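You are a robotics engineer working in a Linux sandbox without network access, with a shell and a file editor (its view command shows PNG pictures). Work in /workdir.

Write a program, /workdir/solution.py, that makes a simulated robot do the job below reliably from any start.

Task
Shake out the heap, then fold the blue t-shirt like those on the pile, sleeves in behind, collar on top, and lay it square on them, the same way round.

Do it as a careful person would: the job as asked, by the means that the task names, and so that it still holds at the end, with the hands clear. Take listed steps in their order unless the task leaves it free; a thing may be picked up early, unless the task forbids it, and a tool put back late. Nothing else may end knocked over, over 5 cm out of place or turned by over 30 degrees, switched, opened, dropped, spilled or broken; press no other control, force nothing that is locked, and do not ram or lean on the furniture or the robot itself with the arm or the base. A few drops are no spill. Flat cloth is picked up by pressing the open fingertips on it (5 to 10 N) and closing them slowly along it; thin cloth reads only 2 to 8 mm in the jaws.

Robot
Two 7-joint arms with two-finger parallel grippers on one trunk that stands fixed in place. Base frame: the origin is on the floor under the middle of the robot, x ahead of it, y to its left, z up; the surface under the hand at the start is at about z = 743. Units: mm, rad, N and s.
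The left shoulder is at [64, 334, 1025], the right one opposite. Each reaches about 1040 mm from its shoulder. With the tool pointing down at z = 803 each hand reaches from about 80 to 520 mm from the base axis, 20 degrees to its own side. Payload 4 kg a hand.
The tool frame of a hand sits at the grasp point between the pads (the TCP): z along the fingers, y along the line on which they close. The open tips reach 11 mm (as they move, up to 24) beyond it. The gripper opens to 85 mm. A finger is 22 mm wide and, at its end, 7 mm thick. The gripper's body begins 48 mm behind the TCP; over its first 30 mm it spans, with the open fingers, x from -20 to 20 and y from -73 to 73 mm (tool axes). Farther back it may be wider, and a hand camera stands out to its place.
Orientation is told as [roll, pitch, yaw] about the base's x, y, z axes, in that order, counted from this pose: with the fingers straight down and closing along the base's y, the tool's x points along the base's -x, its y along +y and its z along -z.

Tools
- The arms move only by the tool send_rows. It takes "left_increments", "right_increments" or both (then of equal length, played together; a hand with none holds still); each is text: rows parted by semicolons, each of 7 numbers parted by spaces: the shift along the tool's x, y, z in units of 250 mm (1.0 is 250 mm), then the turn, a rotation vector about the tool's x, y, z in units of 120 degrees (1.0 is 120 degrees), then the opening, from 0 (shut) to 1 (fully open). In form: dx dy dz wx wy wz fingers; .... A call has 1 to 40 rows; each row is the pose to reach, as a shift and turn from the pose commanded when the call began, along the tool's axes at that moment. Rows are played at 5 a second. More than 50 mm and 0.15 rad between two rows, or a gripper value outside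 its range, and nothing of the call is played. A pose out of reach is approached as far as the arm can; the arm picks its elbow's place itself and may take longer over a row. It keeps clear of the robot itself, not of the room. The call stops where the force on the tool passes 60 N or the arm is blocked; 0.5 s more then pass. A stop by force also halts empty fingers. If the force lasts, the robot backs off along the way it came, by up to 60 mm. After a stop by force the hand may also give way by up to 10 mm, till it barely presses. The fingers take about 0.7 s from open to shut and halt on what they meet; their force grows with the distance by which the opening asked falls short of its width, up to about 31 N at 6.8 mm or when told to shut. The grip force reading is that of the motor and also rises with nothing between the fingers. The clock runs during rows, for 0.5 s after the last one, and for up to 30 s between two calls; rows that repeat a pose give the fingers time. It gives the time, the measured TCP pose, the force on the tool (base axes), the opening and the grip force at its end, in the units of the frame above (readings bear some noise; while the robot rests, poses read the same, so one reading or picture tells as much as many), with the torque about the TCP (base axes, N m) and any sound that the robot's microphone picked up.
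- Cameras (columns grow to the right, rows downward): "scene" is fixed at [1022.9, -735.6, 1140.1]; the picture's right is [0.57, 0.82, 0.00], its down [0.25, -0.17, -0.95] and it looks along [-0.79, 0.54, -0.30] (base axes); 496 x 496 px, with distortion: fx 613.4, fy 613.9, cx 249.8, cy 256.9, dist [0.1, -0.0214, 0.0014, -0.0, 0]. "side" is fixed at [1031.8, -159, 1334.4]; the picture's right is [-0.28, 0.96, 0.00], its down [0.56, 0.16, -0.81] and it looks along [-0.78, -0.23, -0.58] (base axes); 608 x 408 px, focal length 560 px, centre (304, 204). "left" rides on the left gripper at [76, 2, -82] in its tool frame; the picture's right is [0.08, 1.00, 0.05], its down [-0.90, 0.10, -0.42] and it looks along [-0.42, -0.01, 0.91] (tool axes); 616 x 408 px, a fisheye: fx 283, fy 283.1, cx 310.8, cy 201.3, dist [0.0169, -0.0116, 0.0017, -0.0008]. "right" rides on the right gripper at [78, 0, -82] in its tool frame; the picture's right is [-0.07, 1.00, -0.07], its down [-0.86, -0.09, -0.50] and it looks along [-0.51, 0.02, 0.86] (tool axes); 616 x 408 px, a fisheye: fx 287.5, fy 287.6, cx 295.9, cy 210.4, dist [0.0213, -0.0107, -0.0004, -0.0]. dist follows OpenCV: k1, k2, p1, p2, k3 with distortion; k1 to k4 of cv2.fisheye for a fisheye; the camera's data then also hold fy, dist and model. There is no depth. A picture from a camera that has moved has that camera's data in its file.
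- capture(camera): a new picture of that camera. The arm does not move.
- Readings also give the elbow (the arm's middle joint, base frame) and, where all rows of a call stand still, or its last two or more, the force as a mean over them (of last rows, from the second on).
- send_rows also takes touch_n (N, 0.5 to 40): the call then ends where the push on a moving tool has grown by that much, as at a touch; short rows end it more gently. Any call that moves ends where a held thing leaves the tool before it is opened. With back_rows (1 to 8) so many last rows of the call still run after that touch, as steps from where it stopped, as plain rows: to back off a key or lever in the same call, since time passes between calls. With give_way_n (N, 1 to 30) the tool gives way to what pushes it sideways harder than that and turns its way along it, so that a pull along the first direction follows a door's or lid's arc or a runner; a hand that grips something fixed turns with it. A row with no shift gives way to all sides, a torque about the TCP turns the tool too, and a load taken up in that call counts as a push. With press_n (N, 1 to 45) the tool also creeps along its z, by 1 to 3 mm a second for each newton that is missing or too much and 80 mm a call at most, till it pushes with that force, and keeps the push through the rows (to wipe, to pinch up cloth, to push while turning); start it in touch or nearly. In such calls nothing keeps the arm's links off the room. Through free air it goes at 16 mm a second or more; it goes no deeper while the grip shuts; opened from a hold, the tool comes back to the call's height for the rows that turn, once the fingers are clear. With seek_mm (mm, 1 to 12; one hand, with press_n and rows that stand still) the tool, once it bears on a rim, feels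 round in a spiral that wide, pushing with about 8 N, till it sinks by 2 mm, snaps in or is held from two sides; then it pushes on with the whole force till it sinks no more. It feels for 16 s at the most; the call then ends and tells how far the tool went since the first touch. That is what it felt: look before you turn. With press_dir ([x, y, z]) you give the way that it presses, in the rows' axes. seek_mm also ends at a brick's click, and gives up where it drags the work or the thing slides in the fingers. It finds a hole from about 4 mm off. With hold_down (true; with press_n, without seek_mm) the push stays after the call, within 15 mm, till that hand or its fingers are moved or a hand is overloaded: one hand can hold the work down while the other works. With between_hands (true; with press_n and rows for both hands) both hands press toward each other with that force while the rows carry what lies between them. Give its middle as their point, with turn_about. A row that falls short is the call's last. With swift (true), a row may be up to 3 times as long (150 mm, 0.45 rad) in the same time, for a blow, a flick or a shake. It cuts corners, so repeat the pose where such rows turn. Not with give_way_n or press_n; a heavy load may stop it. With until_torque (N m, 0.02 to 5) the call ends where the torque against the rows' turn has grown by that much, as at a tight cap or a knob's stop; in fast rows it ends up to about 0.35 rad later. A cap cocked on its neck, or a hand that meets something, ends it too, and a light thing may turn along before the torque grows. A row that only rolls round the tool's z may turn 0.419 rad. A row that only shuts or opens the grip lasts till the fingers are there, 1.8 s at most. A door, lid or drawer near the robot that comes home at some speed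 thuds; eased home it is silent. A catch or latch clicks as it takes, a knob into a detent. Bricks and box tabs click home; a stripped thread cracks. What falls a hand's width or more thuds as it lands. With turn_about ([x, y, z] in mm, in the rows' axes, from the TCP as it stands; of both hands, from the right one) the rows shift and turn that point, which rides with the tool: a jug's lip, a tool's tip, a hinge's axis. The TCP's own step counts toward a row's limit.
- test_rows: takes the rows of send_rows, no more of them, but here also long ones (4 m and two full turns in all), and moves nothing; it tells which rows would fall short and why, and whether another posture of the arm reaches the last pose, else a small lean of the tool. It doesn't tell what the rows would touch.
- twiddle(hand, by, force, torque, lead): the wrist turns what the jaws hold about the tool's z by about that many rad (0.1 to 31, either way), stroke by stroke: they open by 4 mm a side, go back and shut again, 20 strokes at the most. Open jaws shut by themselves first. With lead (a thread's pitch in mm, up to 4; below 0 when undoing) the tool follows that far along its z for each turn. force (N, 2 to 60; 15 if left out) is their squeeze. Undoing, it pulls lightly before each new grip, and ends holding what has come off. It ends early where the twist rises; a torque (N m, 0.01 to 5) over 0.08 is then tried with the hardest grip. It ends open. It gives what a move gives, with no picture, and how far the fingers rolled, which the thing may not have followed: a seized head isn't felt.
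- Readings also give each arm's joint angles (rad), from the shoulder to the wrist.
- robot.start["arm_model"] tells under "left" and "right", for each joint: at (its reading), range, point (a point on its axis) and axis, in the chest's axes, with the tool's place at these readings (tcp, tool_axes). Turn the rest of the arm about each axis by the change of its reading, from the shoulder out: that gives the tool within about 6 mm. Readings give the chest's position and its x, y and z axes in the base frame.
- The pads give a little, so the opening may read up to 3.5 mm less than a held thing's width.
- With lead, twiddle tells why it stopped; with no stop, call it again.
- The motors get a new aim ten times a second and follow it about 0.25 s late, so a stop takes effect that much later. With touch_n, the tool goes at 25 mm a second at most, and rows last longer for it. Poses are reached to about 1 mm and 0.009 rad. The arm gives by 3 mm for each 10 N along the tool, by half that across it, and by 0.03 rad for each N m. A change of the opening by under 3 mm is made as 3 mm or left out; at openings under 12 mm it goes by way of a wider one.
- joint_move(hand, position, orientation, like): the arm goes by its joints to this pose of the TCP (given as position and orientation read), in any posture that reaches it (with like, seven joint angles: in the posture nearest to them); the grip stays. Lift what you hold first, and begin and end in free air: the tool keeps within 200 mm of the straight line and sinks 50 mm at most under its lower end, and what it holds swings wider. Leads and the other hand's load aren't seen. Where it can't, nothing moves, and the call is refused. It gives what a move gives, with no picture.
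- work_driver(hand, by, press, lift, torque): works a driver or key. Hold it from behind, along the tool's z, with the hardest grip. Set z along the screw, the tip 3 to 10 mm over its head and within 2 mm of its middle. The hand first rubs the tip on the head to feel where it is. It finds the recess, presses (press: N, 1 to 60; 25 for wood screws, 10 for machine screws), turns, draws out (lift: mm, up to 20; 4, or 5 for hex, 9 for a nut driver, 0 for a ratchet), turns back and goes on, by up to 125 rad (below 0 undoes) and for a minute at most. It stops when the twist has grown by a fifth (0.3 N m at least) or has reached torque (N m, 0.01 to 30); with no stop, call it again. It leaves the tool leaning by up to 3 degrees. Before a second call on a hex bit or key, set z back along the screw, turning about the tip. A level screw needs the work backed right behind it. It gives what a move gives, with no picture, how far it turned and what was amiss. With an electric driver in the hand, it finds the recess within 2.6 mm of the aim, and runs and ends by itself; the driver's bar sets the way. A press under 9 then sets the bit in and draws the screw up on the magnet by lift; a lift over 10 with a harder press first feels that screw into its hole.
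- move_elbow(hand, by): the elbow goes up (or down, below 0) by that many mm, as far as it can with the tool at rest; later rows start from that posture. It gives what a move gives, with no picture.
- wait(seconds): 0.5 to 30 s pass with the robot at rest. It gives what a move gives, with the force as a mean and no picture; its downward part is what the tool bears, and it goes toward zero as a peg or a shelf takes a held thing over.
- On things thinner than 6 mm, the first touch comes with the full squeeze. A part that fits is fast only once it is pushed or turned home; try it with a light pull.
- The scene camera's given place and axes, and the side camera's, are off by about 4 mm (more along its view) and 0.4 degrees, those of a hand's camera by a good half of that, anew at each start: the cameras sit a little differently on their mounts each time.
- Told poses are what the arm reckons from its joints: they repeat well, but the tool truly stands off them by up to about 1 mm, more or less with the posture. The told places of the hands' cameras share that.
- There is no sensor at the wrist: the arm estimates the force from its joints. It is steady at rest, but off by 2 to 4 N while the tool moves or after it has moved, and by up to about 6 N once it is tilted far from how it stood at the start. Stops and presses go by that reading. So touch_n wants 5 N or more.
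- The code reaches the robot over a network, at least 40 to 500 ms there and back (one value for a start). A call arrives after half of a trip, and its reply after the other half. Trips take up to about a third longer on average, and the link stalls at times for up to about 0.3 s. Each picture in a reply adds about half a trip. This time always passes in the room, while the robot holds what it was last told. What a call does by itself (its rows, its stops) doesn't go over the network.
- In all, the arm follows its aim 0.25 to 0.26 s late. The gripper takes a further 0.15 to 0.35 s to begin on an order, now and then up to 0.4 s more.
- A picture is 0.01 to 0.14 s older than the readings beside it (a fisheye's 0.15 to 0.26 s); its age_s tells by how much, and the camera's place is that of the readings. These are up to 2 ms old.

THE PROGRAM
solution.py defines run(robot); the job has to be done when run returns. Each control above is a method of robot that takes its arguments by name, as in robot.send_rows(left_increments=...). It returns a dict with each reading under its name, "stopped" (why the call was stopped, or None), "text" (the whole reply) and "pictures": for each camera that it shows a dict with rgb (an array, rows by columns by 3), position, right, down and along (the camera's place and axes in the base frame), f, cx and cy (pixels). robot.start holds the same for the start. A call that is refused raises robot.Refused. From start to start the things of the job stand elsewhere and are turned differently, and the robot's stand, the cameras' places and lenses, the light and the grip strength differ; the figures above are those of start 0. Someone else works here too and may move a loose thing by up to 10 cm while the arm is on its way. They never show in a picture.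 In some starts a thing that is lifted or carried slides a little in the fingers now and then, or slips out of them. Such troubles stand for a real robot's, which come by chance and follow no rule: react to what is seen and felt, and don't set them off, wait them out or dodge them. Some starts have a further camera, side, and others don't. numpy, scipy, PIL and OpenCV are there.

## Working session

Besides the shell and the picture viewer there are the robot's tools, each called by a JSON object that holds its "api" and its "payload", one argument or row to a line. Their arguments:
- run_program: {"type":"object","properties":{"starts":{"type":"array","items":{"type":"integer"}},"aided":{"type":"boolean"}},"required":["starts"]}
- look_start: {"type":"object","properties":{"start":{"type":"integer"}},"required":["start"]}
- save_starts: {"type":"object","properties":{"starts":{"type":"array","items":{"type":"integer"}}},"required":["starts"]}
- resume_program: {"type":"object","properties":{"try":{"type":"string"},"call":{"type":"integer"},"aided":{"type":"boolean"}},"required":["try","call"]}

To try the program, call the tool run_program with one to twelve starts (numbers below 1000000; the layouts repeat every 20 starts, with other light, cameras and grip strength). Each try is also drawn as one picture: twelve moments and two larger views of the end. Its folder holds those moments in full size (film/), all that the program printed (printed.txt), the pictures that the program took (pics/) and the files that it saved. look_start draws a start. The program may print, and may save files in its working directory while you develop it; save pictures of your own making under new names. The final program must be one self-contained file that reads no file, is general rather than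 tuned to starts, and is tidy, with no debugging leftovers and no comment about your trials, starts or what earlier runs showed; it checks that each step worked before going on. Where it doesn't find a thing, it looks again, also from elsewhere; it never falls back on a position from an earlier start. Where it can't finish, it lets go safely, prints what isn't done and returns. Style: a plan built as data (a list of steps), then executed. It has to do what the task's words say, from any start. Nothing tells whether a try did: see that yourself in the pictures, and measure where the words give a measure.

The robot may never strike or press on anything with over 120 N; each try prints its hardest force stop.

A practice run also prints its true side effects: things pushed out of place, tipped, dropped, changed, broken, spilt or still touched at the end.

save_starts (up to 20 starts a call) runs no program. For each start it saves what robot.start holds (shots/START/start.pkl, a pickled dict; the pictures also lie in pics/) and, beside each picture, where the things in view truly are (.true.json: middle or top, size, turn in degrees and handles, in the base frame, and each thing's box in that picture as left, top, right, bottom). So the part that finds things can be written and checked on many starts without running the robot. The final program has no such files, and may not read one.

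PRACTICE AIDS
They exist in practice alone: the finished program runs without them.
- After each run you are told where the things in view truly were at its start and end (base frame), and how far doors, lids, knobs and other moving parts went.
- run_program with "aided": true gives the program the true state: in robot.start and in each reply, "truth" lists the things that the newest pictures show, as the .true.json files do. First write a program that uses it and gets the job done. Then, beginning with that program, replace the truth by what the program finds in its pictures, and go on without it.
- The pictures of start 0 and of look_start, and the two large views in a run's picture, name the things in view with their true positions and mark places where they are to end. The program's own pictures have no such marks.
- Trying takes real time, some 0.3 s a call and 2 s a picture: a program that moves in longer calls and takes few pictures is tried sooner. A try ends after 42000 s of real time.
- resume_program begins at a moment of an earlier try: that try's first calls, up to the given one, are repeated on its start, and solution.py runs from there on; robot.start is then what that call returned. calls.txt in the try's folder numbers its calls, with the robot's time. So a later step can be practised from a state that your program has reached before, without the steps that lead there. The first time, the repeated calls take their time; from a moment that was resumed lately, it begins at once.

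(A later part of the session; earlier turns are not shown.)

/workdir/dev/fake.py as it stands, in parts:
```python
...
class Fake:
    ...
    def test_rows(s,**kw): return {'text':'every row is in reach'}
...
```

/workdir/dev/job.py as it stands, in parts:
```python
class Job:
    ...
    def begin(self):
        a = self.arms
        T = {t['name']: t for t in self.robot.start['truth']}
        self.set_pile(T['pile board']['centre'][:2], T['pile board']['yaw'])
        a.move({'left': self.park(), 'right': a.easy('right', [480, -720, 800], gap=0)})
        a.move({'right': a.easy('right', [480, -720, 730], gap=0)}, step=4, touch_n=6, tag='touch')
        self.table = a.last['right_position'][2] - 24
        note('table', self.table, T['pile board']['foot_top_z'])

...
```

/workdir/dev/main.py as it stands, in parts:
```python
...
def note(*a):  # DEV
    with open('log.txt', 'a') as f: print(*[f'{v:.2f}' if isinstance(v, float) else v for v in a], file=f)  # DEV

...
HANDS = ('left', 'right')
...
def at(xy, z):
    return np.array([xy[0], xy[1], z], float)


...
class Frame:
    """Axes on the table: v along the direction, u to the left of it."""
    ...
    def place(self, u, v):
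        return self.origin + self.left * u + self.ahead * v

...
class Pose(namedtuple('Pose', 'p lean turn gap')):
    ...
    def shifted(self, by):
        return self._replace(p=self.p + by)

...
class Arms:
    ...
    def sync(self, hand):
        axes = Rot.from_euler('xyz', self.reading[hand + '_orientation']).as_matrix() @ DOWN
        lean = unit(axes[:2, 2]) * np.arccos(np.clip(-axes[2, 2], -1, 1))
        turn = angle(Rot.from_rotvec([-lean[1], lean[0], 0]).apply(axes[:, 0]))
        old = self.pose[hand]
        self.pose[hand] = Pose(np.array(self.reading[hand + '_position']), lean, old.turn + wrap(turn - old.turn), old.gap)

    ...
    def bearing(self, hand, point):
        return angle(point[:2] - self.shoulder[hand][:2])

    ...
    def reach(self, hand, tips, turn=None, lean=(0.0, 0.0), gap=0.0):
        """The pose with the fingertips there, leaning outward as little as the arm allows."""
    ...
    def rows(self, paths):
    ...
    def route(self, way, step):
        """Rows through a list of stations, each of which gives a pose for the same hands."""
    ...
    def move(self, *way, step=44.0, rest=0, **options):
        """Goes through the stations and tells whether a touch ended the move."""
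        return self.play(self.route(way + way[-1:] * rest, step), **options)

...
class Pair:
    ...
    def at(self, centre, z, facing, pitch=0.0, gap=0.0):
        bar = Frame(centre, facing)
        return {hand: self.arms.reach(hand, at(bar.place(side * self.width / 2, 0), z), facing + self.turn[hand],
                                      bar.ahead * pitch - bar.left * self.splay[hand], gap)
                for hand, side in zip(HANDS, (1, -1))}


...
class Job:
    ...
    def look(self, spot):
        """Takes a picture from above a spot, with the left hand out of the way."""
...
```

```bash
cd /workdir && for s in 60 62 63 66 75; do ls runs/019_start$s/pics | grep -E 'scene|side' | grep png | tail -3; done; cat dev/mont.py; cat dev/dbg.py; cat dev/mk.sh; cat dev/fake.py
```

```text
000_side.png
202_scene.png
203_side.png
057_side.png
219_scene.png
220_side.png
000_side.png
220_scene.png
221_side.png
000_side.png
228_scene.png
229_side.png
208_side.png
217_scene.png
218_side.png
import sys, cv2, numpy as np, glob, os
def mont(files, out, cols=3, w=616, h=408):
    ims=[]
    for f in files:
        im=cv2.imread(f) if isinstance(f,str) else f
        s=min(w/im.shape[1],h/im.shape[0]); im=cv2.resize(im,None,fx=s,fy=s,interpolation=cv2.INTER_AREA if s<1 else cv2.INTER_CUBIC)[:h,:w]
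        c=np.zeros((h,w,3),np.uint8); c[:im.shape[0],:im.shape[1]]=im
        if isinstance(f,str): cv2.putText(c,os.path.basename(f)[:-4],(3,14),0,0.5,(0,0,255),1)
        ims.append(c)
    while len(ims)%cols: ims.append(ims[0]*0)
    cv2.imwrite(out,np.vstack([np.hstack(ims[i:i+cols]) for i in range(0,len(ims),cols)]))
if __name__=='__main__':
    cols,w,h=map(int,sys.argv[1:4]); mont(sys.argv[4:],'dev/o.png',cols,w,h)
_pp=Job.pair_poses
def pp(self,*g):
    try: return _pp(self,*g)
    except Setback as e:
        note('no pair',g[0][0],g[1][0],e); raise
Job.pair_poses=pp
cd /workdir
if [ "$1" = final ]; then grep -v '# DEV$' dev/main.py | cat -s > /tmp/s.py; grep -v '# DEV$' dev/main.py > solution.py; else cat dev/main.py $1 > solution.py; fi
python3 -m py_compile solution.py
"""Kinematic stand-in with drawn pictures and a scripted cloth: catches crashes and unreachable poses."""
import pickle, json, numpy as np, sys, os, importlib.util, inspect, cv2
from scipy.spatial.transform import Rotation as Rot
sp=importlib.util.spec_from_file_location('sol','/workdir/solution.py'); m=importlib.util.module_from_spec(sp); sp.loader.exec_module(m)
D=np.diag([-1.,1,-1])
class Fake:
    class Refused(Exception): pass
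    def __init__(s,n=0):
        s.start=pickle.load(open(f'/workdir/shots/{n}/start.pkl','rb')); s.n=n
        T={t['name']:t for t in json.load(open(f'/workdir/shots/{n}/pics/000_left.true.json'))['things'][::-1]}
        s.cur=dict(s.start); s.table=T['pile board']['foot_top_z'][0]
        s.pile=m.Frame(T['pile board']['centre'][:2],np.radians(T['pile board']['yaw']+90))
        s.edge=[(290,0),(277,0),(320,.05),(345,.11),(280,0),(320,.02),(260,-.08),(370,.11),(240,-.1),(300,.04),(255,-.09),(295,-.05),(360,.11),(250,-.12),(335,.03),(365,.12),(385,.13),(350,.11),(310,.05),(310,0)][n]
        s.poly=np.array([(-80,-90),(90,-70),(70,90),(-70,70)])+s.pile.origin+(0,-330); s.motif=None; s.top=49; s.kv=-5
        c=s.start['pictures']['right']; p,R=s.tool('right'); s.mount={k:R.T@(np.array(c[k])-(p if k=='position' else 0)) for k in('position','right','down','along')}
        v,u=np.indices(c['rgb'].shape[:2]); x,y=(u-c['cx'])/c['f'],(v-c['cy'])/c['fy']; r=np.hypot(x,y)+1e-9; th=r
        for _ in range(5): th=r/np.polyval([*c['dist'][::-1],1],th**2)
        s.rays=np.dstack([x/r*np.sin(th),y/r*np.sin(th),np.cos(th)])
    def tool(s,h): return np.array(s.cur[h+'_position']),Rot.from_euler('xyz',s.cur[h+'_orientation']).as_matrix()@D
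    def test_rows(s,**kw): return {'text':'every row is in reach'}
    def send_rows(s,swift=False,touch_n=None,**kw):
        s.cur=dict(s.cur); s.cur['stopped']=None; lens=set()
        for h in ('left','right'):
            t=kw.get(h+'_increments')
            if not t: continue
            rows=np.array([[float(v) for v in r.split()] for r in t.split(';')]); assert len(rows)<=40; lens.add(len(rows)); assert 0<=rows[:,6].min() and rows[:,6].max()<=1
            p,R=p0,R0=s.tool(h)
            for r in rows:
                q=p0+R0@r[:3]*250; Q=R0@Rot.from_rotvec(r[3:6]*np.radians(120)).as_matrix()
                k=3 if swift else 1
                assert np.linalg.norm(q-p)<=50*k and Rot.from_matrix(R.T@Q).magnitude()<=0.15*k,(h,np.linalg.norm(q-p),Rot.from_matrix(R.T@Q).magnitude())
                p,R=q,Q
                if touch_n and (p[2]<s.table+24 or p[2]>1000 and np.linalg.norm(p-p0)>25):
                    s.cur['stopped']='the force on the tool changed by as much as was asked'; p[2]=max(p[2],s.table+24); break
            s.cur[h+'_position']=list(p); s.cur[h+'_orientation']=list(Rot.from_matrix(R@D).as_euler('xyz')); s.cur[h+'_gripper_width']=round(max(4,r[6]*85),1)
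        assert len(lens)==1
        s.cur['clock']+=len(rows)*.2+.7
        return s.cur
    def capture(s,camera):
        if camera!='right': return s.cur
        c=dict(s.start['pictures']['right']); p,R=s.tool('right')
        for k,v in s.mount.items(): c[k]=R@v+(p if k=='position' else 0)
        d=s.rays@np.array([c['right'],c['down'],c['along']]); e=c['position']
        on=lambda z: e[:2]+d[...,:2]*((z-e[2])/np.minimum(d[...,2],-1e-3))[...,None]
        im=np.zeros(d.shape,'u1')+np.array((150,145,130),'u1'); P=on(s.table); im[P[...,0]<s.edge[0]+(-500-P[...,1])*s.edge[1]]=220
        def rect(f,z,w,l,col,v0=0): u,v=f.local(on(s.table+z)); im[(abs(u)<w/2)&(abs(v-v0)<l/2)]=col
        rect(s.pile,8,230,280,(170,120,80))
        if s.poly is not None:
            g=cv2.fillPoly(np.zeros(m.MAP_X.shape,'u1'),[np.column_stack(m.to_cell(s.poly)[::-1])],1); im[g[m.to_cell(on(s.table+6))]>0]=(50,100,170)
            if s.motif is not None: rect(m.Frame(s.motif,0),6,50,50,(240,120,40))
        rect(s.pile,s.top,178,212,(50,100,170)); rect(s.pile,s.top,50,50,(240,120,40),s.kv); rect(s.pile,s.top,6,40,(200,200,220),s.kv-70)
        return dict(s.cur,pictures={'right':dict(c,rgb=im)})
def play(n):
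    f=Fake(n); real=m.Job.survey; rel=m.Arms.release; st=m.Job.stroke; last={}
    def release(a,*w,**k):
        last.update({h:a.pose[h].tips[:2] for h in m.HANDS})
        S=inspect.stack(); fr=S[2] if S[1].function=='let_go' else S[1]
        if fr.function=='stack': f.poly=None; f.top=90; f.kv=-40
        change(fr)
        return rel(a,*w,**k)
    def stroke(j,a,b): f.kv+=b-5; st(j,a,b)
    def change(fr):
        L=fr.frame.f_locals; j=L['self']
        if fr.function=='trail': t=m.Frame(last['right'],m.FACING); f.poly=np.array([t.place(*q) for q in((-20,0),(150,70),(370,70),(400,-60),(150,-70))]); f.motif=None
        if fr.function=='lay_out':
            t=m.Frame(last['left'],m.FACING); hold=L['hold'] or (m.HOLDS[int(os.environ.get('H',[1,4,3,7,5,9,1][n%7]))] if last.get('n') else None); last['n']=1
            if hold:
                u,v=m.Frame(hold[0],m.angle(np.subtract(*hold[:2]))-np.pi/2).local(np.vstack([m.PATTERN,m.MOTIF])); k_=np.sign(v.mean())
                W=np.array([t.place(x+(0 if hold[0][1]==399 else 15),y*k_-22) for x,y in zip(u,v)]); f.poly=W[:-1]; f.motif=W[-1] if k_>0 else None
            else: f.poly=np.array([t.place(*q) for q in((15,-15),(-130,270),(-330,140),(-440,-10))])
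        if fr.function in('fold_over','fold_hem'):
            u,v=j.body.local(m.resample(f.poly,10))
            if fr.function=='fold_hem': v=np.maximum(v,212)
            else: k_=np.sign(L['outward']@j.body.left); u=k_*np.minimum(k_*u,np.where((v<60)&(L['height']==25),125,95))
            f.poly=np.array([j.body.place(*q) for q in zip(u,v)])
    m.Arms.release=release; m.Job.stroke=stroke
    m.run(f); m.Job.survey=real; m.Arms.release=rel; m.Job.stroke=st
if __name__=='__main__':
    for n in map(int,sys.argv[1:]):
        os.system(f'rm -rf /tmp/fk/{n}'); os.makedirs(f'/tmp/fk/{n}'); os.chdir(f'/tmp/fk/{n}'); print(n,end=' '); play(n)
```

```bash
cd /workdir && python3 dev/mont.py 4 480 420 runs/019_start60/pics/202_scene.png runs/019_start62/pics/219_scene.png runs/019_start63/pics/220_scene.png runs/019_start75/pics/217_scene.png runs/019_start60/pics/203_side.png runs/019_start62/pics/220_side.png runs/019_start63/pics/221_side.png runs/019_start75/pics/218_side.png runs/019_start66/pics/228_scene.png runs/019_start66/pics/229_side.png; grep -n 'r\[' runs/019_start66/log.txt | tail -32 | cut -c1-170
```

```text
150:  319 R2627 r[606, -266, 736] e5 F9.1 w2.1 J-0.7,1.0,-0.1 
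151:  322 R2664 r[695, -337, 753] e1 F2.2 w2.1 J-0.9,1.6,0.5 
152:  324 R2680 r[705, -355, 815] e1 F1.1 w40.0 J-0.9,1.8,0.6 
153:  328 R2682 l[463, 294, 1037] e1 F-0.3 w85.1 J0.7,1.3,0.2 r[529, -483, 1067] e1 F2.5 w85.1 J-0.9,1.0,-0.3 
154:  330 R2685 l[463, 294, 1037] e1 F-0.2 w85.1 J0.7,1.3,0.2 r[407, -538, 1067] e1 F2.0 w85.1 J-0.8,1.0,0.0 
155:  333 R2688 l[463, 294, 1037] e1 F-0.1 w85.1 J0.7,1.3,0.2 r[615, -352, 1067] e1 F2.8 w85.1 J-1.0,1.1,-0.4 
159:  337 R2691 r[558, -682, 771] e2 F1.7 w29.9 J-0.9,1.2,0.9 
160:  340 R2737 r[558, -682, 736] e4 F6.9 w2.1 J-0.9,1.2,0.9 
161:  343 R2814 r[461, -542, 762] e2 F3.1 w2.1 J-0.6,0.7,-1.1 
162:  345 R2850 r[450, -524, 824] e2 F0.8 w40.0 J-0.6,0.7,-0.8 
163:  348 R2852 l[463, 294, 1037] e1 F0.5 w85.1 J0.7,1.3,0.2 r[529, -490, 1067] e2 F2.5 w85.1 J-1.1,1.1,-0.4 
164:  350 R2855 l[463, 294, 1037] e1 F0.6 w85.1 J0.7,1.3,0.2 r[408, -537, 1067] e2 F2.8 w85.1 J-1.3,1.0,0.0 
165:  353 R2858 l[463, 294, 1037] e1 F0.9 w85.1 J0.7,1.3,0.2 r[611, -349, 1067] e2 F0.6 w85.1 J-1.1,1.2,-0.4 
168:  357 R2862 r[781, -503, 771] e0 F3.6 w34.5 J-0.9,1.4,0.5 
169:  360 R2900 r[781, -503, 736] e4 F7.4 w2.3 J-0.9,1.3,0.5 
170:  363 R2961 r[738, -409, 753] e0 F2.6 w2.3 J-0.6,0.9,-0.4 
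171:  365 R2992 r[727, -391, 814] e1 F0.6 w40.5 J-0.7,1.0,-0.3 
172:  368 R2995 l[463, 294, 1037] e1 F0.1 w85.1 J0.7,1.3,0.2 r[528, -465, 1067] e1 F0.3 w85.1 J-1.1,1.1,-0.3 
173:  370 R2997 l[463, 294, 1037] e1 F-0.8 w85.1 J0.7,1.3,0.2 r[371, -499, 1067] e1 F1.6 w85.1 J-0.8,1.0,0.4 
174:  374 R3001 l[463, 294, 1037] e1 F-0.3 w85.1 J0.7,1.3,0.2 r[614, -338, 1067] e1 F1.9 w85.1 J-1.1,1.2,-0.4 
178:  380 R3010 l[681, -312, 771] e2 F1.6 w32.0 J0.3,0.8,0.2 r[754, -436, 771] e1 F1.4 w32.4 J-0.6,1.4,-1.0 
179:  383 R3047 l[681, -312, 736] e4 F5.3 w6.0 J0.3,0.8,0.2 r[754, -436, 736] e7 F10.3 w6.9 J-0.6,1.3,-1.0 
180:  387 R3130 l[398, -483, 772] e4 F0.6 w3.2 J0.5,0.8,-0.2 r[473, -606, 772] e2 F2.2 w2.8 J-0.6,0.9,-0.9 
181:  389 R3154 l[389, -488, 837] e2 F0.4 w40.0 J0.5,0.9,-0.3 r[464, -611, 837] e2 F0.5 w39.6 J-0.7,1.0,-0.9 
182:  394 R3165 l[463, 294, 1037] e1 F0.7 w83.3 J0.8,1.3,0.2 r[425, -512, 1067] e2 F0.1 w85.1 J-1.4,1.0,-0.0 
186:  398 R3169 l[463, 294, 1037] e1 F0.0 w83.3 J0.8,1.3,0.2 r[520, -83, 1067] e0 F2.5 w85.1 J-2.0,1.1,0.5 
187:  401 R3171 l[463, 294, 1037] e1 F1.3 w83.3 J0.8,1.3,0.2 r[516, -232, 1067] e1 F4.4 w85.1 J-1.9,1.1,0.4 
189:  409 R3177 l[365, -509, 771] e181 F-0.8 w57.3 J-0.8,0.8,-0.8 r[438, -628, 771] e119 F5.0 w57.3 J-2.0,1.1,0.6 clock: 408.9 left_position: [380.5, -337.5, 873.1] left_
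193:  418 R3184 r[455, -546, 954] e0 F1.4 w45.3 J-1.9,1.3,0.5 
194:  420 R3185 r[405, -781, 1037] e200 F1.7 w58.4 J-1.5,1.7,0.7 clock: 419.5 left_position: [464.5, 293.9, 1049.0] left_orientation: [0.002, 0.001, 3.04] left_force: [0.
197:  424 R3188 r[446, -592, 1078] e67 F0.6 w45.5 J-1.5,1.7,0.6 clock: 423.8 left_position: [464.7, 293.7, 1049.1] left_orientation: [0.002, 0.001, 3.04] left_force: [0.7
200:  428 R3191 r[445, -592, 1111] e78 F0.2 w45.5 J-1.5,1.7,0.6 clock: 428.2 left_position: [464.5, 294.3, 1048.7] left_orientation: [0.004, 0.001, 3.04] left_force: [-0.
```

View /workdir/dev/o.png

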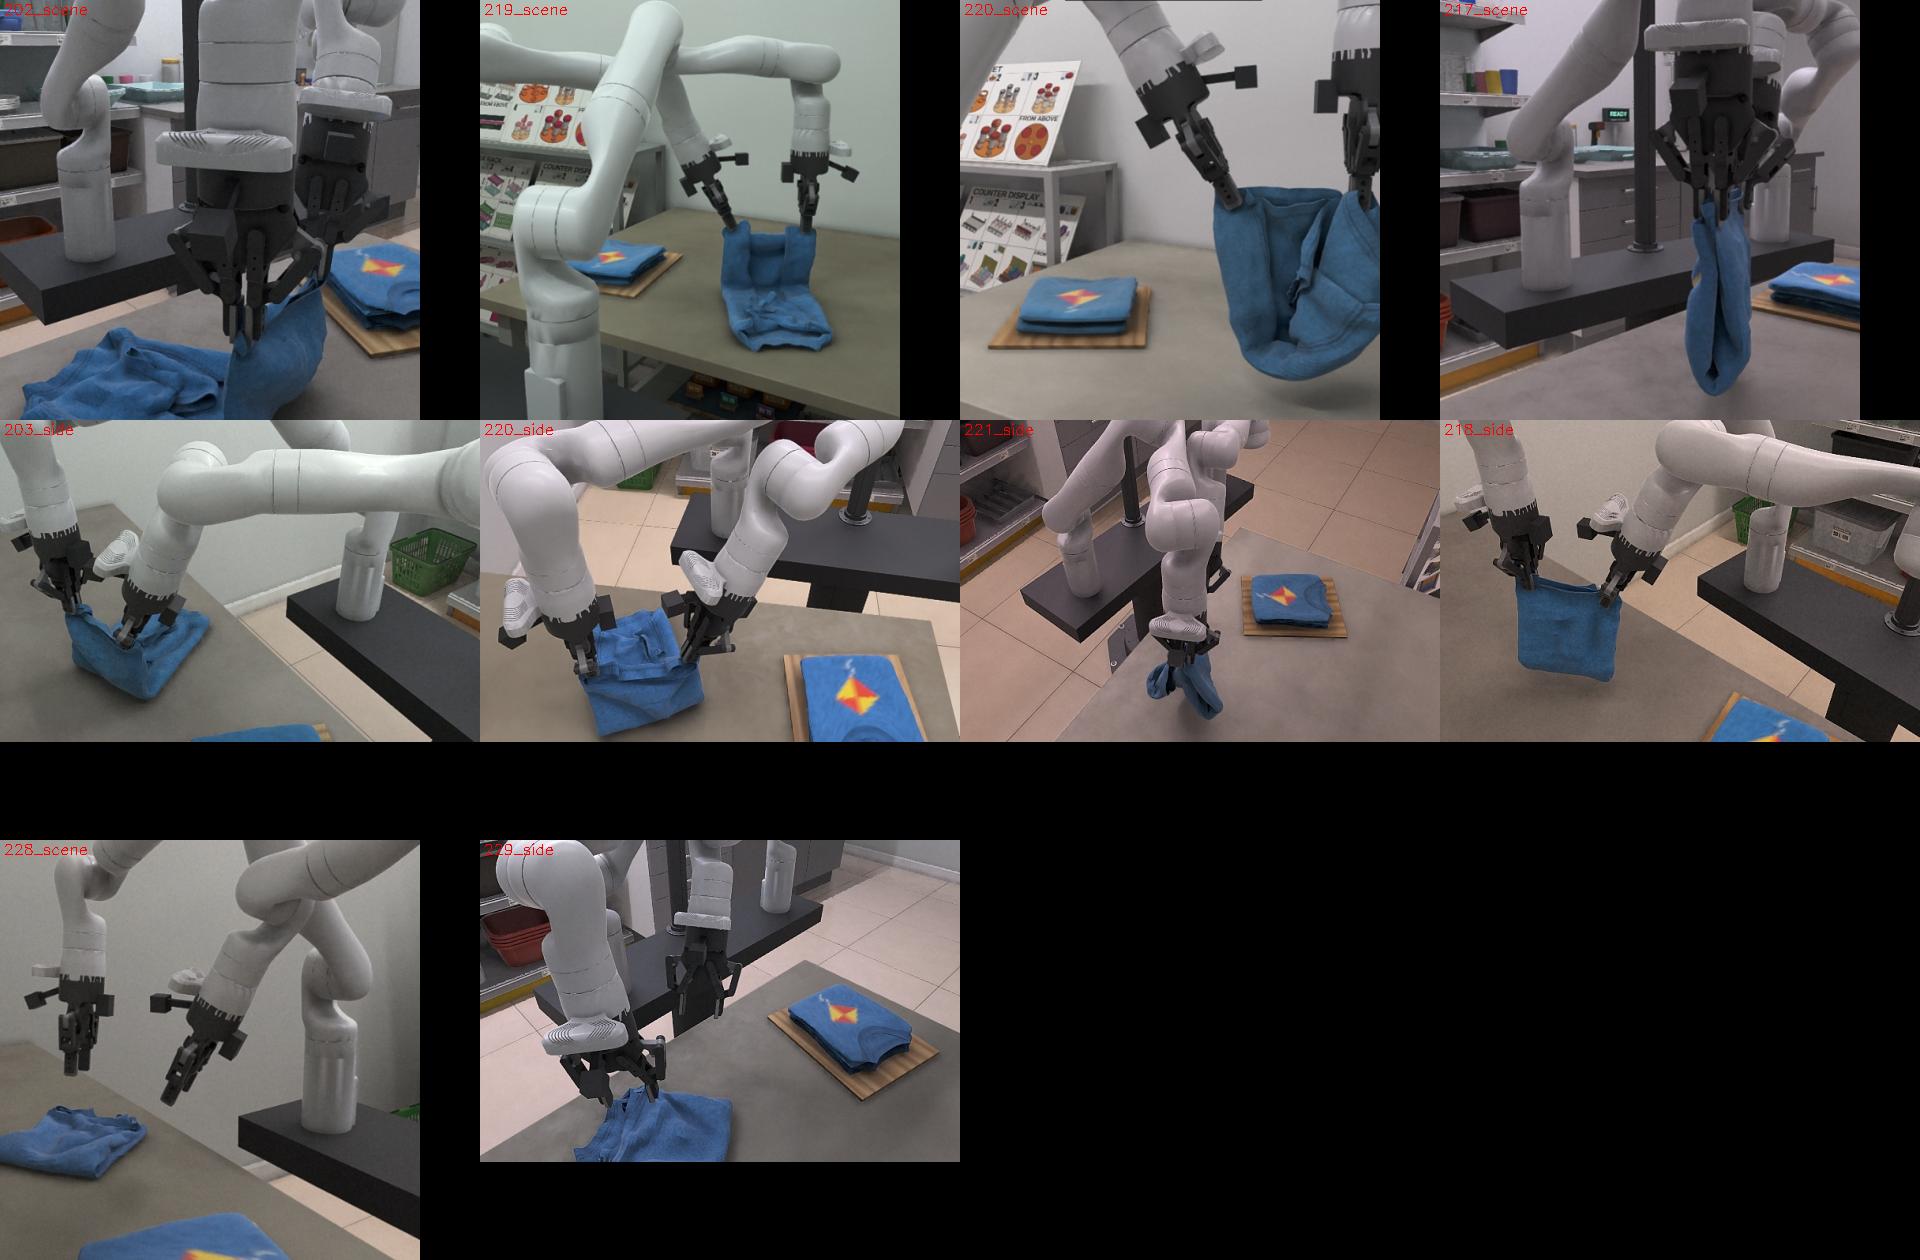

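```bash
cd /workdir && cat > dev/x1.py <<'EOF'
def run(robot):
    job=Job(robot); arms=job.arms; job.table=737.
    def st(c,z,f,w,sl,sr=0.,gap=0.):
        bar=Frame(c,f)
        return {h:arms.reach(h,at(bar.place(s*w/2,0),z),f-np.pi/2,-s*bar.left*l,gap) for h,s,l in zip(HANDS,(1,-1),(sl,sr))}
    def go(name,*way):
        note('--',name)
        try:
            paths=arms.route(way,44.)
            note('  test:',robot.test_rows(**arms.rows({h:p[:40] for h,p in paths.items()}))['text'][:400])
            arms.move(*way)
        except Setback as e:
            t=arms.reading['text']; note('  STOP',arms.reading['stopped'],'|',t[t.find('chest axes'):][60:700].replace('\n',' '))
        r=arms.reading; note('  ',r['left_joint angles'],r['left_elbow'],r['right_joint angles'],r['right_elbow'])
    def reset():
        for h,y in(('left',60),('right',-60)):
            try: arms.move({h:arms.pose[h].shifted(np.array([-y*.5,y,0]))})
            except Setback: pass
        job.look((450,-450))
    job.look((450,-450))
    for w in (144,130):
      for sl,sr in((.48,0),(.48,.2),(.6,0),(.35,.35),(.6,.2)):
        go(f'62 w{w} {sl} {sr}',st((745,-300),860,.55,w,sl,sr),st((690,-335),885,.55,w,sl,sr),st((600,-385),890,.55,w,sl,sr),st((460,-463),860,.55,w,sl,sr))
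        go(f'63 w{w} {sl} {sr}',st((490,-458),860,.48,w,sl,sr),st((560,-420),1004,.48,w,sl,sr),st((497,-105),989,.66,w,sl,sr))
        reset()
EOF
sh dev/mk.sh dev/x1.py
```

```text
(no output)
```

{"api": "run_program", "payload": {
  "starts": [62]
}}

```text
start 62: the program ran to its end; ended at 186 s after 82 calls; force stops 0; side effects: none; picture: runs/020_start62/film.png
truly, at the start (base frame, mm): blue t-shirt middle [566.0, -388.0, 761.0], its own corners (two of the hem, then the upper outer ends) [[555.0, -453.0, 735.0], [638.0, -415.0, 735.0], [662.0, -382.0, 734.0], [489.0, -441.0, 734.0]], the middle of its top edge [577.0, -287.0, 735.0], 20% lying open; folded blue t-shirt middle [555.0, -16.0, 773.0], turned -78.0 degrees; folded blue t-shirt middle [564.0, -6.0, 751.0], turned -80.0 degrees; pile board middle [558.0, -12.0, 737.0], turned -79.0 degrees
truly, at the end (base frame, mm): blue t-shirt middle [566.0, -388.0, 761.0], its own corners (two of the hem, then the upper outer ends) [[555.0, -453.0, 735.0], [638.0, -415.0, 735.0], [662.0, -382.0, 734.0], [489.0, -441.0, 734.0]], the middle of its top edge [577.0, -287.0, 735.0], 20% lying open; folded blue t-shirt middle [555.0, -16.0, 773.0], turned -78.0 degrees; folded blue t-shirt middle [564.0, -6.0, 751.0], turned -80.0 degrees; pile board middle [558.0, -12.0, 737.0], turned -79.0 degrees
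```

```bash
cd /workdir && grep -v '^  [0-9]* R' runs/020_start62/log.txt | cut -c1-420
```

```text
-- 62 w144 0.48 0
  test: every row is in reach
   [1.323, 1.058, 0.574, 0.827, -0.572, 0.887, 0.15] [156.2, -26.0, 1228.1] [-0.152, 0.586, 0.408, 1.648, -0.269, 0.96, -0.363] [291.1, -370.9, 1374.0]
-- 63 w144 0.48 0
  test: every row is in reach
   [1.183, 0.298, 0.621, 1.777, -0.482, 0.703, 0.593] [114.1, 215.0, 1425.8] [0.55, 0.511, 0.37, 1.306, -0.185, 1.354, -1.094] [241.0, -225.9, 1390.1]
-- 62 w144 0.48 0.2
  test: every row is in reach
   [1.346, 1.073, 0.663, 0.824, -0.672, 0.915, 0.188] [148.9, -30.9, 1222.0] [-0.185, 0.723, 0.532, 1.443, -0.436, 1.276, -0.208] [334.9, -388.1, 1337.9]
-- 63 w144 0.48 0.2
  test: every row is in reach
   [1.26, 0.314, 0.726, 1.777, -0.534, 0.724, 0.642] [108.1, 205.0, 1424.2] [0.468, 0.585, 0.464, 1.215, -0.414, 1.517, -0.918] [272.1, -229.9, 1374.1]
-- 62 w144 0.6 0
  test: every row is in reach
   [1.419, 1.014, 0.689, 1.065, -0.813, 0.668, 0.349] [121.1, -23.9, 1244.0] [-0.042, 0.616, 0.595, 1.653, -0.401, 0.998, -0.251] [305.0, -346.8, 1366.0]
-- 63 w144 0.6 0
  test: every row is in reach
   [1.274, 0.258, 0.733, 1.918, -0.707, 0.546, 0.831] [99.0, 226.2, 1431.1] [0.665, 0.536, 0.572, 1.311, -0.286, 1.375, -1.016] [235.0, -199.9, 1385.1]
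-- 62 w144 0.35 0.35
  test: every row is in reach
   [1.292, 1.183, 0.778, 0.529, -0.742, 1.196, 0.096] [174.9, -43.9, 1180.0] [-0.182, 0.864, 0.71, 1.283, -0.6, 1.545, -0.094] [376.2, -395.1, 1294.8]
-- 63 w144 0.35 0.35
  test: every row is in reach
   [1.34, 0.429, 0.895, 1.625, -0.559, 0.962, 0.627] [109.2, 157.0, 1404.8] [0.468, 0.686, 0.675, 1.143, -0.653, 1.696, -0.77] [304.1, -214.9, 1348.1]
-- 62 w144 0.6 0.2
  test: every row is in reach
   [1.45, 1.035, 0.78, 1.059, -0.909, 0.716, 0.391] [110.9, -31.2, 1235.8] [-0.058, 0.78, 0.778, 1.45, -0.592, 1.346, -0.082] [357.9, -354.0, 1321.0]
-- 63 w144 0.6 0.2
  test: every row is in reach
   [1.393, 0.283, 0.892, 1.923, -0.787, 0.578, 0.901] [89.1, 210.9, 1427.1] [0.621, 0.639, 0.778, 1.222, -0.579, 1.583, -0.796] [271.0, -187.9, 1360.0]
-- 62 w130 0.48 0
  test: every row is in reach
   [1.386, 1.127, 0.852, 0.777, -0.86, 0.986, 0.232] [138.0, -44.0, 1201.2] [0.122, 0.674, 0.86, 1.684, -0.579, 1.058, -0.094] [325.1, -305.0, 1351.0]
-- 63 w130 0.48 0
  test: every row is in reach
   [1.422, 0.391, 0.993, 1.761, -0.714, 0.808, 0.787] [92.9, 167.1, 1412.1] [0.857, 0.606, 0.923, 1.328, -0.478, 1.435, -0.874] [226.1, -150.9, 1367.9]
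-- 62 w130 0.48 0.2
  test: every row is in reach
   [1.395, 1.133, 0.89, 0.785, -0.902, 0.995, 0.255] [134.9, -46.1, 1198.9] [0.035, 0.833, 0.962, 1.477, -0.705, 1.408, 0.007] [375.1, -327.0, 1304.0]
-- 63 w130 0.48 0.2
  test: every row is in reach
   [0.698, 0.286, -0.012, 1.737, -0.145, 0.653, 0.3] [154.1, 258.1, 1428.0] [0.721, 0.686, 0.981, 1.239, -0.693, 1.637, -0.723] [269.1, -157.8, 1347.0]
-- 62 w130 0.6 0
  test: every row is in reach
   [1.211, 0.969, 0.187, 1.004, -0.141, 0.586, -0.035] [188.1, 7.1, 1262.1] [0.194, 0.726, 1.0, 1.688, -0.677, 1.108, -0.01] [340.0, -282.9, 1336.0]
-- 63 w130 0.6 0
  test: every row is in reach
   [0.675, 0.241, -0.012, 1.876, -0.29, 0.456, 0.449] [141.0, 272.0, 1432.9] [0.913, 0.648, 1.061, 1.333, -0.564, 1.47, -0.803] [224.8, -131.0, 1357.1]
-- 62 w130 0.35 0.35
  test: every row is in reach
   [1.105, 1.143, -0.08, 0.52, 0.12, 1.089, -0.136] [237.1, -8.9, 1200.0] [-0.068, 0.92, 0.942, 1.318, -0.738, 1.614, 0.014] [396.2, -361.1, 1275.9]
-- 63 w130 0.35 0.35
  test: every row is in reach
   [0.607, 0.361, -0.171, 1.581, 0.012, 0.855, 0.148] [184.9, 250.0, 1418.9] [0.557, 0.71, 0.85, 1.168, -0.745, 1.738, -0.712] [300.0, -189.1, 1341.0]
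-- 62 w130 0.6 0.2
  test: every row is in reach
   [1.161, 0.965, 0.07, 1.005, 0.019, 0.578, -0.133] [203.1, 14.9, 1263.9] [0.01, 0.801, 0.894, 1.484, -0.658, 1.37, -0.031] [364.9, -334.0, 1313.9]
-- 63 w130 0.6 0.2
  test: every row is in reach
   [0.517, 0.244, -0.208, 1.883, -0.166, 0.429, 0.344] [150.0, 284.9, 1433.0] [0.681, 0.656, 0.876, 1.234, -0.632, 1.607, -0.77] [268.1, -172.0, 1355.0]
```

```bash
cd /workdir && cat > dev/x1.py <<'EOF'
def run(robot):
    job=Job(robot); arms=job.arms; job.table=737.
    def st(c,z,f,w,sl,sr=0.,gap=0.):
        bar=Frame(c,f)
        return {h:arms.reach(h,at(bar.place(s*w/2,0),z),f-np.pi/2+(.12 if s>0 else .1),-s*bar.left*l,gap) for h,s,l in zip(HANDS,(1,-1),(sl,sr))}
    def show(): r=arms.reading; note('  ',r['clock'],r['left_joint angles'],r['left_elbow'],r['right_joint angles'],r['right_elbow'],r['right_position'])
    def go(name,*way):
        note('--',name)
        try:
            paths=arms.route(way,44.)
            note('  test:',robot.test_rows(**arms.rows({h:p[:40] for h,p in paths.items()}))['text'][:400])
            arms.move(*way); show()
        except Setback as e:
            t=arms.reading['text']; note('  STOP',arms.reading['stopped'],'|',t[t.find('chest axes'):][60:700].replace('\n',' ')); show()
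            for h in HANDS[::-1]:
                try:
                    arms.reading=robot.move_elbow(hand=h,by=200); t=arms.reading['text']; note('  elbow',h,t[:100].replace('\n',' '),'...',t[t.find('chest axes'):][60:400]); show()
                except robot.Refused as e: note('refused',e)
            try: arms.move(way[-1]); note('  retry ok'); show()
            except Setback: note('  retry failed'); show()
    def reset():
        for h,y in(('left',60),('right',-60)):
            try: arms.move({h:arms.pose[h].shifted(np.array([-y*.5,y,0]))})
            except Setback: pass
        job.look((450,-450))
    job.look((450,-450))
    def twist(j3):
        r=arms.reading; like=[-arms.bearing('right',arms.pose['right'].p)+j3*.9,.3,j3,1.6,-.3*j3,1.3,0]
        arms.reading=robot.joint_move(hand='right',position=r['right_position'],orientation=r['right_orientation'],like=like); arms.sync('right'); note('twist',j3); show()
    for j3 in (1.2,1.6):
      for w,sl,sr in((144,.48,0),(144,.48,.2)):
        twist(j3)
        go(f'62 w{w} {sl} {sr}',st((748,-297),790,.55,w,sl,sr),st((735,-305),830,.55,w,sl,sr),st((690,-335),865,.55,w,sl,sr),st((600,-385),885,.55,w,sl,sr),st((460,-463),850,.55,w,sl,sr))
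        reset(); twist(j3)
        go(f'63 w{w} {sl} {sr}',st((490,-458),850,.48,w,sl,sr),st((560,-420),1004,.48,w,sl,sr),st((497,-105),989,.66,w,sl,sr))
        reset()
    twist(1.3)
    arms.reading=robot.move_elbow(hand='right',by=200); note(arms.reading['text']); show()
    arms.reading=robot.move_elbow(hand='right',by=200); note(arms.reading['text'][:200]); show()
    twist(-2.)
    arms.reading=robot.move_elbow(hand='right',by=200); show()
EOF
sh dev/mk.sh dev/x1.py
```

```text
(no output)
```

{"api": "run_program", "payload": {
  "starts": [62],
  "aided": true
}}

```text
start 62: the program ran to its end; ended at 160 s after 66 calls; force stops 0; side effects: none; picture: runs/021_start62/film.png
truly, at the start (base frame, mm): blue t-shirt middle [566.0, -388.0, 761.0], its own corners (two of the hem, then the upper outer ends) [[555.0, -453.0, 735.0], [638.0, -415.0, 735.0], [662.0, -382.0, 734.0], [489.0, -441.0, 734.0]], the middle of its top edge [577.0, -287.0, 735.0], 20% lying open; folded blue t-shirt middle [555.0, -16.0, 773.0], turned -78.0 degrees; folded blue t-shirt middle [564.0, -6.0, 751.0], turned -80.0 degrees; pile board middle [558.0, -12.0, 737.0], turned -79.0 degrees
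truly, at the end (base frame, mm): blue t-shirt middle [566.0, -388.0, 761.0], its own corners (two of the hem, then the upper outer ends) [[555.0, -453.0, 735.0], [638.0, -415.0, 735.0], [662.0, -382.0, 734.0], [489.0, -441.0, 734.0]], the middle of its top edge [577.0, -287.0, 735.0], 20% lying open; folded blue t-shirt middle [555.0, -16.0, 773.0], turned -78.0 degrees; folded blue t-shirt middle [564.0, -6.0, 751.0], turned -80.0 degrees; pile board middle [558.0, -12.0, 737.0], turned -79.0 degrees
```

```bash
cd /workdir && grep -v '^  [0-9]* R' runs/021_start62/log.txt | cut -c1-420
```

```text
twist 1.20
   9.00 [0.761, 0.309, 0.918, 1.595, -0.255, 1.363, 0.286] [160.8, 244.0, 1423.9] [0.733, -0.223, 0.841, 1.932, 0.26, 1.025, -0.262] [-0.9, -394.9, 1436.1] [408.4, -437.1, 1081.2]
-- 62 w144 0.48 0
  test: every row is in reach
   15.80 [1.332, 1.072, 0.602, 0.838, -0.613, 0.876, 0.049] [153.8, -29.0, 1223.0] [0.117, 0.707, 0.873, 1.672, -0.607, 1.052, 0.035] [336.1, -304.8, 1342.0] [498.7, -523.9, 874.3]
twist 1.20
   25.40 [0.831, 0.332, 1.023, 1.6, -0.286, 1.368, 0.326] [162.3, 231.0, 1420.9] [0.709, -0.222, 0.82, 1.939, 0.258, 1.014, -0.257] [-1.9, -393.0, 1435.7] [408.0, -437.3, 1080.7]
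-- 63 w144 0.48 0
  test: every row is in reach
   34.40 [0.682, 0.274, -0.033, 1.758, -0.136, 0.646, 0.169] [151.9, 262.9, 1429.9] [0.88, 0.642, 1.014, 1.318, -0.536, 1.466, -0.717] [230.0, -137.8, 1357.9] [541.1, -161.6, 1012.5]
twist 1.20
   41.20 [0.318, 0.243, 0.298, 1.58, -0.075, 1.332, 0.094] [159.9, 303.1, 1433.0] [0.745, -0.229, 0.85, 1.934, 0.269, 1.023, -0.269] [-1.1, -396.9, 1436.0] [408.3, -438.0, 1081.2]
-- 62 w144 0.48 0.2
  test: every row is in reach
   48.10 [1.182, 1.035, 0.155, 0.82, -0.106, 0.817, -0.182] [201.9, -3.1, 1239.0] [-0.026, 0.815, 0.85, 1.468, -0.653, 1.347, 0.066] [368.7, -346.1, 1310.0] [501.1, -528.4, 875.0]
twist 1.20
   57.50 [0.396, 0.25, 0.407, 1.58, -0.105, 1.335, 0.126] [159.9, 294.1, 1432.0] [0.695, -0.218, 0.819, 1.936, 0.243, 1.016, -0.239] [-1.9, -390.9, 1437.0] [408.1, -437.6, 1081.1]
-- 63 w144 0.48 0.2
  test: every row is in reach
   65.20 [0.784, 0.269, 0.098, 1.766, -0.206, 0.646, 0.234] [143.9, 254.0, 1430.0] [0.705, 0.689, 0.979, 1.227, -0.689, 1.644, -0.618] [272.9, -159.9, 1346.1] [544.1, -166.9, 1015.6]
twist 1.60
   73.20 [0.414, 0.248, 0.424, 1.581, -0.103, 1.335, 0.126] [159.1, 293.0, 1432.0] [0.801, -0.25, 0.883, 1.937, 0.297, 1.026, -0.295] [-3.0, -406.1, 1434.0] [407.7, -437.7, 1081.3]
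-- 62 w144 0.48 0
  test: every row is in reach
   80.00 [1.218, 1.035, 0.257, 0.833, -0.229, 0.815, -0.126] [190.1, -9.0, 1237.9] [0.115, 0.71, 0.873, 1.67, -0.609, 1.056, 0.03] [337.1, -306.0, 1341.0] [498.6, -524.1, 873.2]
twist 1.60
   91.00 [0.524, 0.258, 0.569, 1.588, -0.14, 1.337, 0.162] [158.9, 279.9, 1430.9] [1.066, -0.346, 1.011, 1.939, 0.459, 1.086, -0.473] [1.0, -454.1, 1423.1] [408.9, -437.2, 1080.3]
-- 63 w144 0.48 0
  test: every row is in reach
   98.50 [0.873, 0.271, 0.211, 1.766, -0.269, 0.658, 0.29] [137.0, 246.1, 1430.2] [2.941, -0.639, 2.225, 1.311, 0.497, 1.428, -1.497] [305.2, -363.8, 1365.9] [541.6, -162.9, 1013.4]
twist 1.60
   108.10 [0.518, 0.26, 0.564, 1.581, -0.14, 1.344, 0.162] [160.1, 280.0, 1431.1] [1.77, 0.23, 2.372, 1.934, -0.307, 1.052, 0.415] [56.2, -227.9, 1433.0] [408.4, -438.0, 1081.4]
-- 62 w144 0.48 0.2
  test: every row is in reach
   114.50 [1.251, 1.044, 0.356, 0.833, -0.337, 0.827, -0.07] [179.8, -14.0, 1235.1] [2.21, -0.801, 2.417, 1.464, 0.393, 1.215, -0.757] [252.0, -559.9, 1321.0] [500.1, -527.9, 875.4]
twist 1.60
   122.70 [0.595, 0.271, 0.672, 1.585, -0.173, 1.349, 0.202] [160.1, 269.9, 1429.1] [1.534, 0.314, 2.248, 1.937, -0.433, 1.107, 0.55] [81.1, -196.0, 1422.9] [408.3, -437.9, 1080.8]
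-- 63 w144 0.48 0.2
  test: left hand would fall short: row 18, 19 (row 18: the arm would meet the other arm; short by 8.0 mm and 0.0 rad; another posture of the arm reaches the last pose)
  STOP None | 0]]
   130.70 [0.773, 1.148, -1.014, 0.653, 1.009, 1.117, -0.367] [338.8, 70.0, 1201.8] [0.052, 0.88, 1.072, 1.164, -0.787, 1.677, -0.099] [388.1, -321.0, 1288.1] [560.4, -507.5, 953.2]
  elbow right clock: 132.9 left_position: [483.3, -367.0, 946.5] left_orientation: [0.06, 0.499, 2.181] left_force ... 0]]
   132.90 [0.773, 1.147, -1.012, 0.654, 1.009, 1.115, -0.368] [339.0, 69.9, 1202.8] [-0.18, 0.737, 0.482, 1.152, -0.417, 1.504, -0.344] [338.9, -386.9, 1334.1] [561.3, -506.9, 952.7]
  elbow left clock: 135.9 left_position: [483.2, -366.9, 946.4] left_orientation: [0.06, 0.499, 2.181] left_force ... 0]]
   135.90 [0.775, 1.141, -0.991, 0.658, 0.988, 1.108, -0.365] [337.1, 70.0, 1205.1] [-0.178, 0.737, 0.483, 1.152, -0.417, 1.504, -0.344] [338.9, -386.9, 1334.1] [561.1, -506.8, 952.5]
  retry ok
   139.10 [-0.11, 0.562, -1.248, 1.749, 0.794, 0.803, -0.614] [277.1, 363.9, 1384.1] [0.421, 0.579, 0.379, 1.21, -0.374, 1.506, -0.855] [275.0, -239.9, 1375.3] [544.2, -166.1, 1014.1]
twist 1.30
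   148.10 [-0.744, 0.529, -1.311, 1.571, 0.508, 1.431, -0.503] [204.9, 478.1, 1390.9] [0.71, -0.215, 0.829, 1.93, 0.244, 1.021, -0.246] [-0.1, -391.0, 1437.0] [409.1, -436.8, 1081.4]
clock: 149.9
left_position: [461.1, 293.6, 1044.3]
left_orientation: [0.009, 0.005, 3.046]
left_force: [0.7, -1.1, 0.7]
left_torque: [-0.01, 0.14, -0.15]
left_gripper_width: 85.2
left_grasp_force: 0.0
left_joint angles: [-0.744, 0.529, -1.311, 1.571, 0.508, 1.433, -0.503]
left_elbow: [204.9, 478.1, 1390.9]
right_position: [409.3, -436.8, 1081.4]
right_orientation: [-0.002, 0.349, 2.854]
right_force: [0.3, 1.0, -0.3]
right_torque: [-0.42, 0.21, 0.12]
right_gripper_width: 85.2
right_grasp_force: 0.1
right_joint angles: [0.264, -0.145, 0.49, 1.923, 0.101, 1.0, -0.094]
right_elbow: [5.9, -351.0, 1442.1]
right hand out of reach, approached as far as the arm can: row 1
chest position: [-0.1, 0.0, 1024.6]
chest axes: [[1.0, 0.0, 0.0], [0.0, 1.0, 0.0], [0.0, 0.0, 1.0]]
   149.90 [-0.744, 0.529, -1.311, 1.571, 0.508, 1.433, -0.503] [204.9, 478.1, 1390.9] [0.264, -0.145, 0.49, 1.923, 0.101, 1.0, -0.094] [5.9, -351.0, 1442.1] [409.3, -436.8, 1081.4]
clock: 151.0
left_position: [461.1, 293.6, 1044.3]
left_orientation: [0.009, 0.005, 3.046]
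left_force: [0.7, -1.2, 0.7]
left_torque: [0.01, 0.13, -0.14]
left_gripper_width: 85.2
left_grasp_force: 0.0

   151.00 [-0.744, 0.529, -1.311, 1.571, 0.508, 1.431, -0.503] [204.9, 478.1, 1390.9] [0.265, -0.145, 0.492, 1.923, 0.101, 1.0, -0.094] [5.9, -351.0, 1442.1] [409.1, -436.8, 1081.3]
twist -2.00
   158.10 [-0.744, 0.529, -1.311, 1.571, 0.508, 1.431, -0.503] [204.9, 478.1, 1390.9] [-1.838, 0.396, -1.962, 1.883, 0.548, 1.124, -0.548] [5.1, -477.8, 1415.0] [409.5, -436.3, 1081.1]
   160.10 [-0.744, 0.529, -1.311, 1.571, 0.508, 1.431, -0.503] [204.9, 478.1, 1390.9] [-2.306, 0.173, -2.122, 1.885, 0.208, 1.009, -0.166] [4.1, -370.0, 1440.0] [409.5, -436.4, 1081.1]
```

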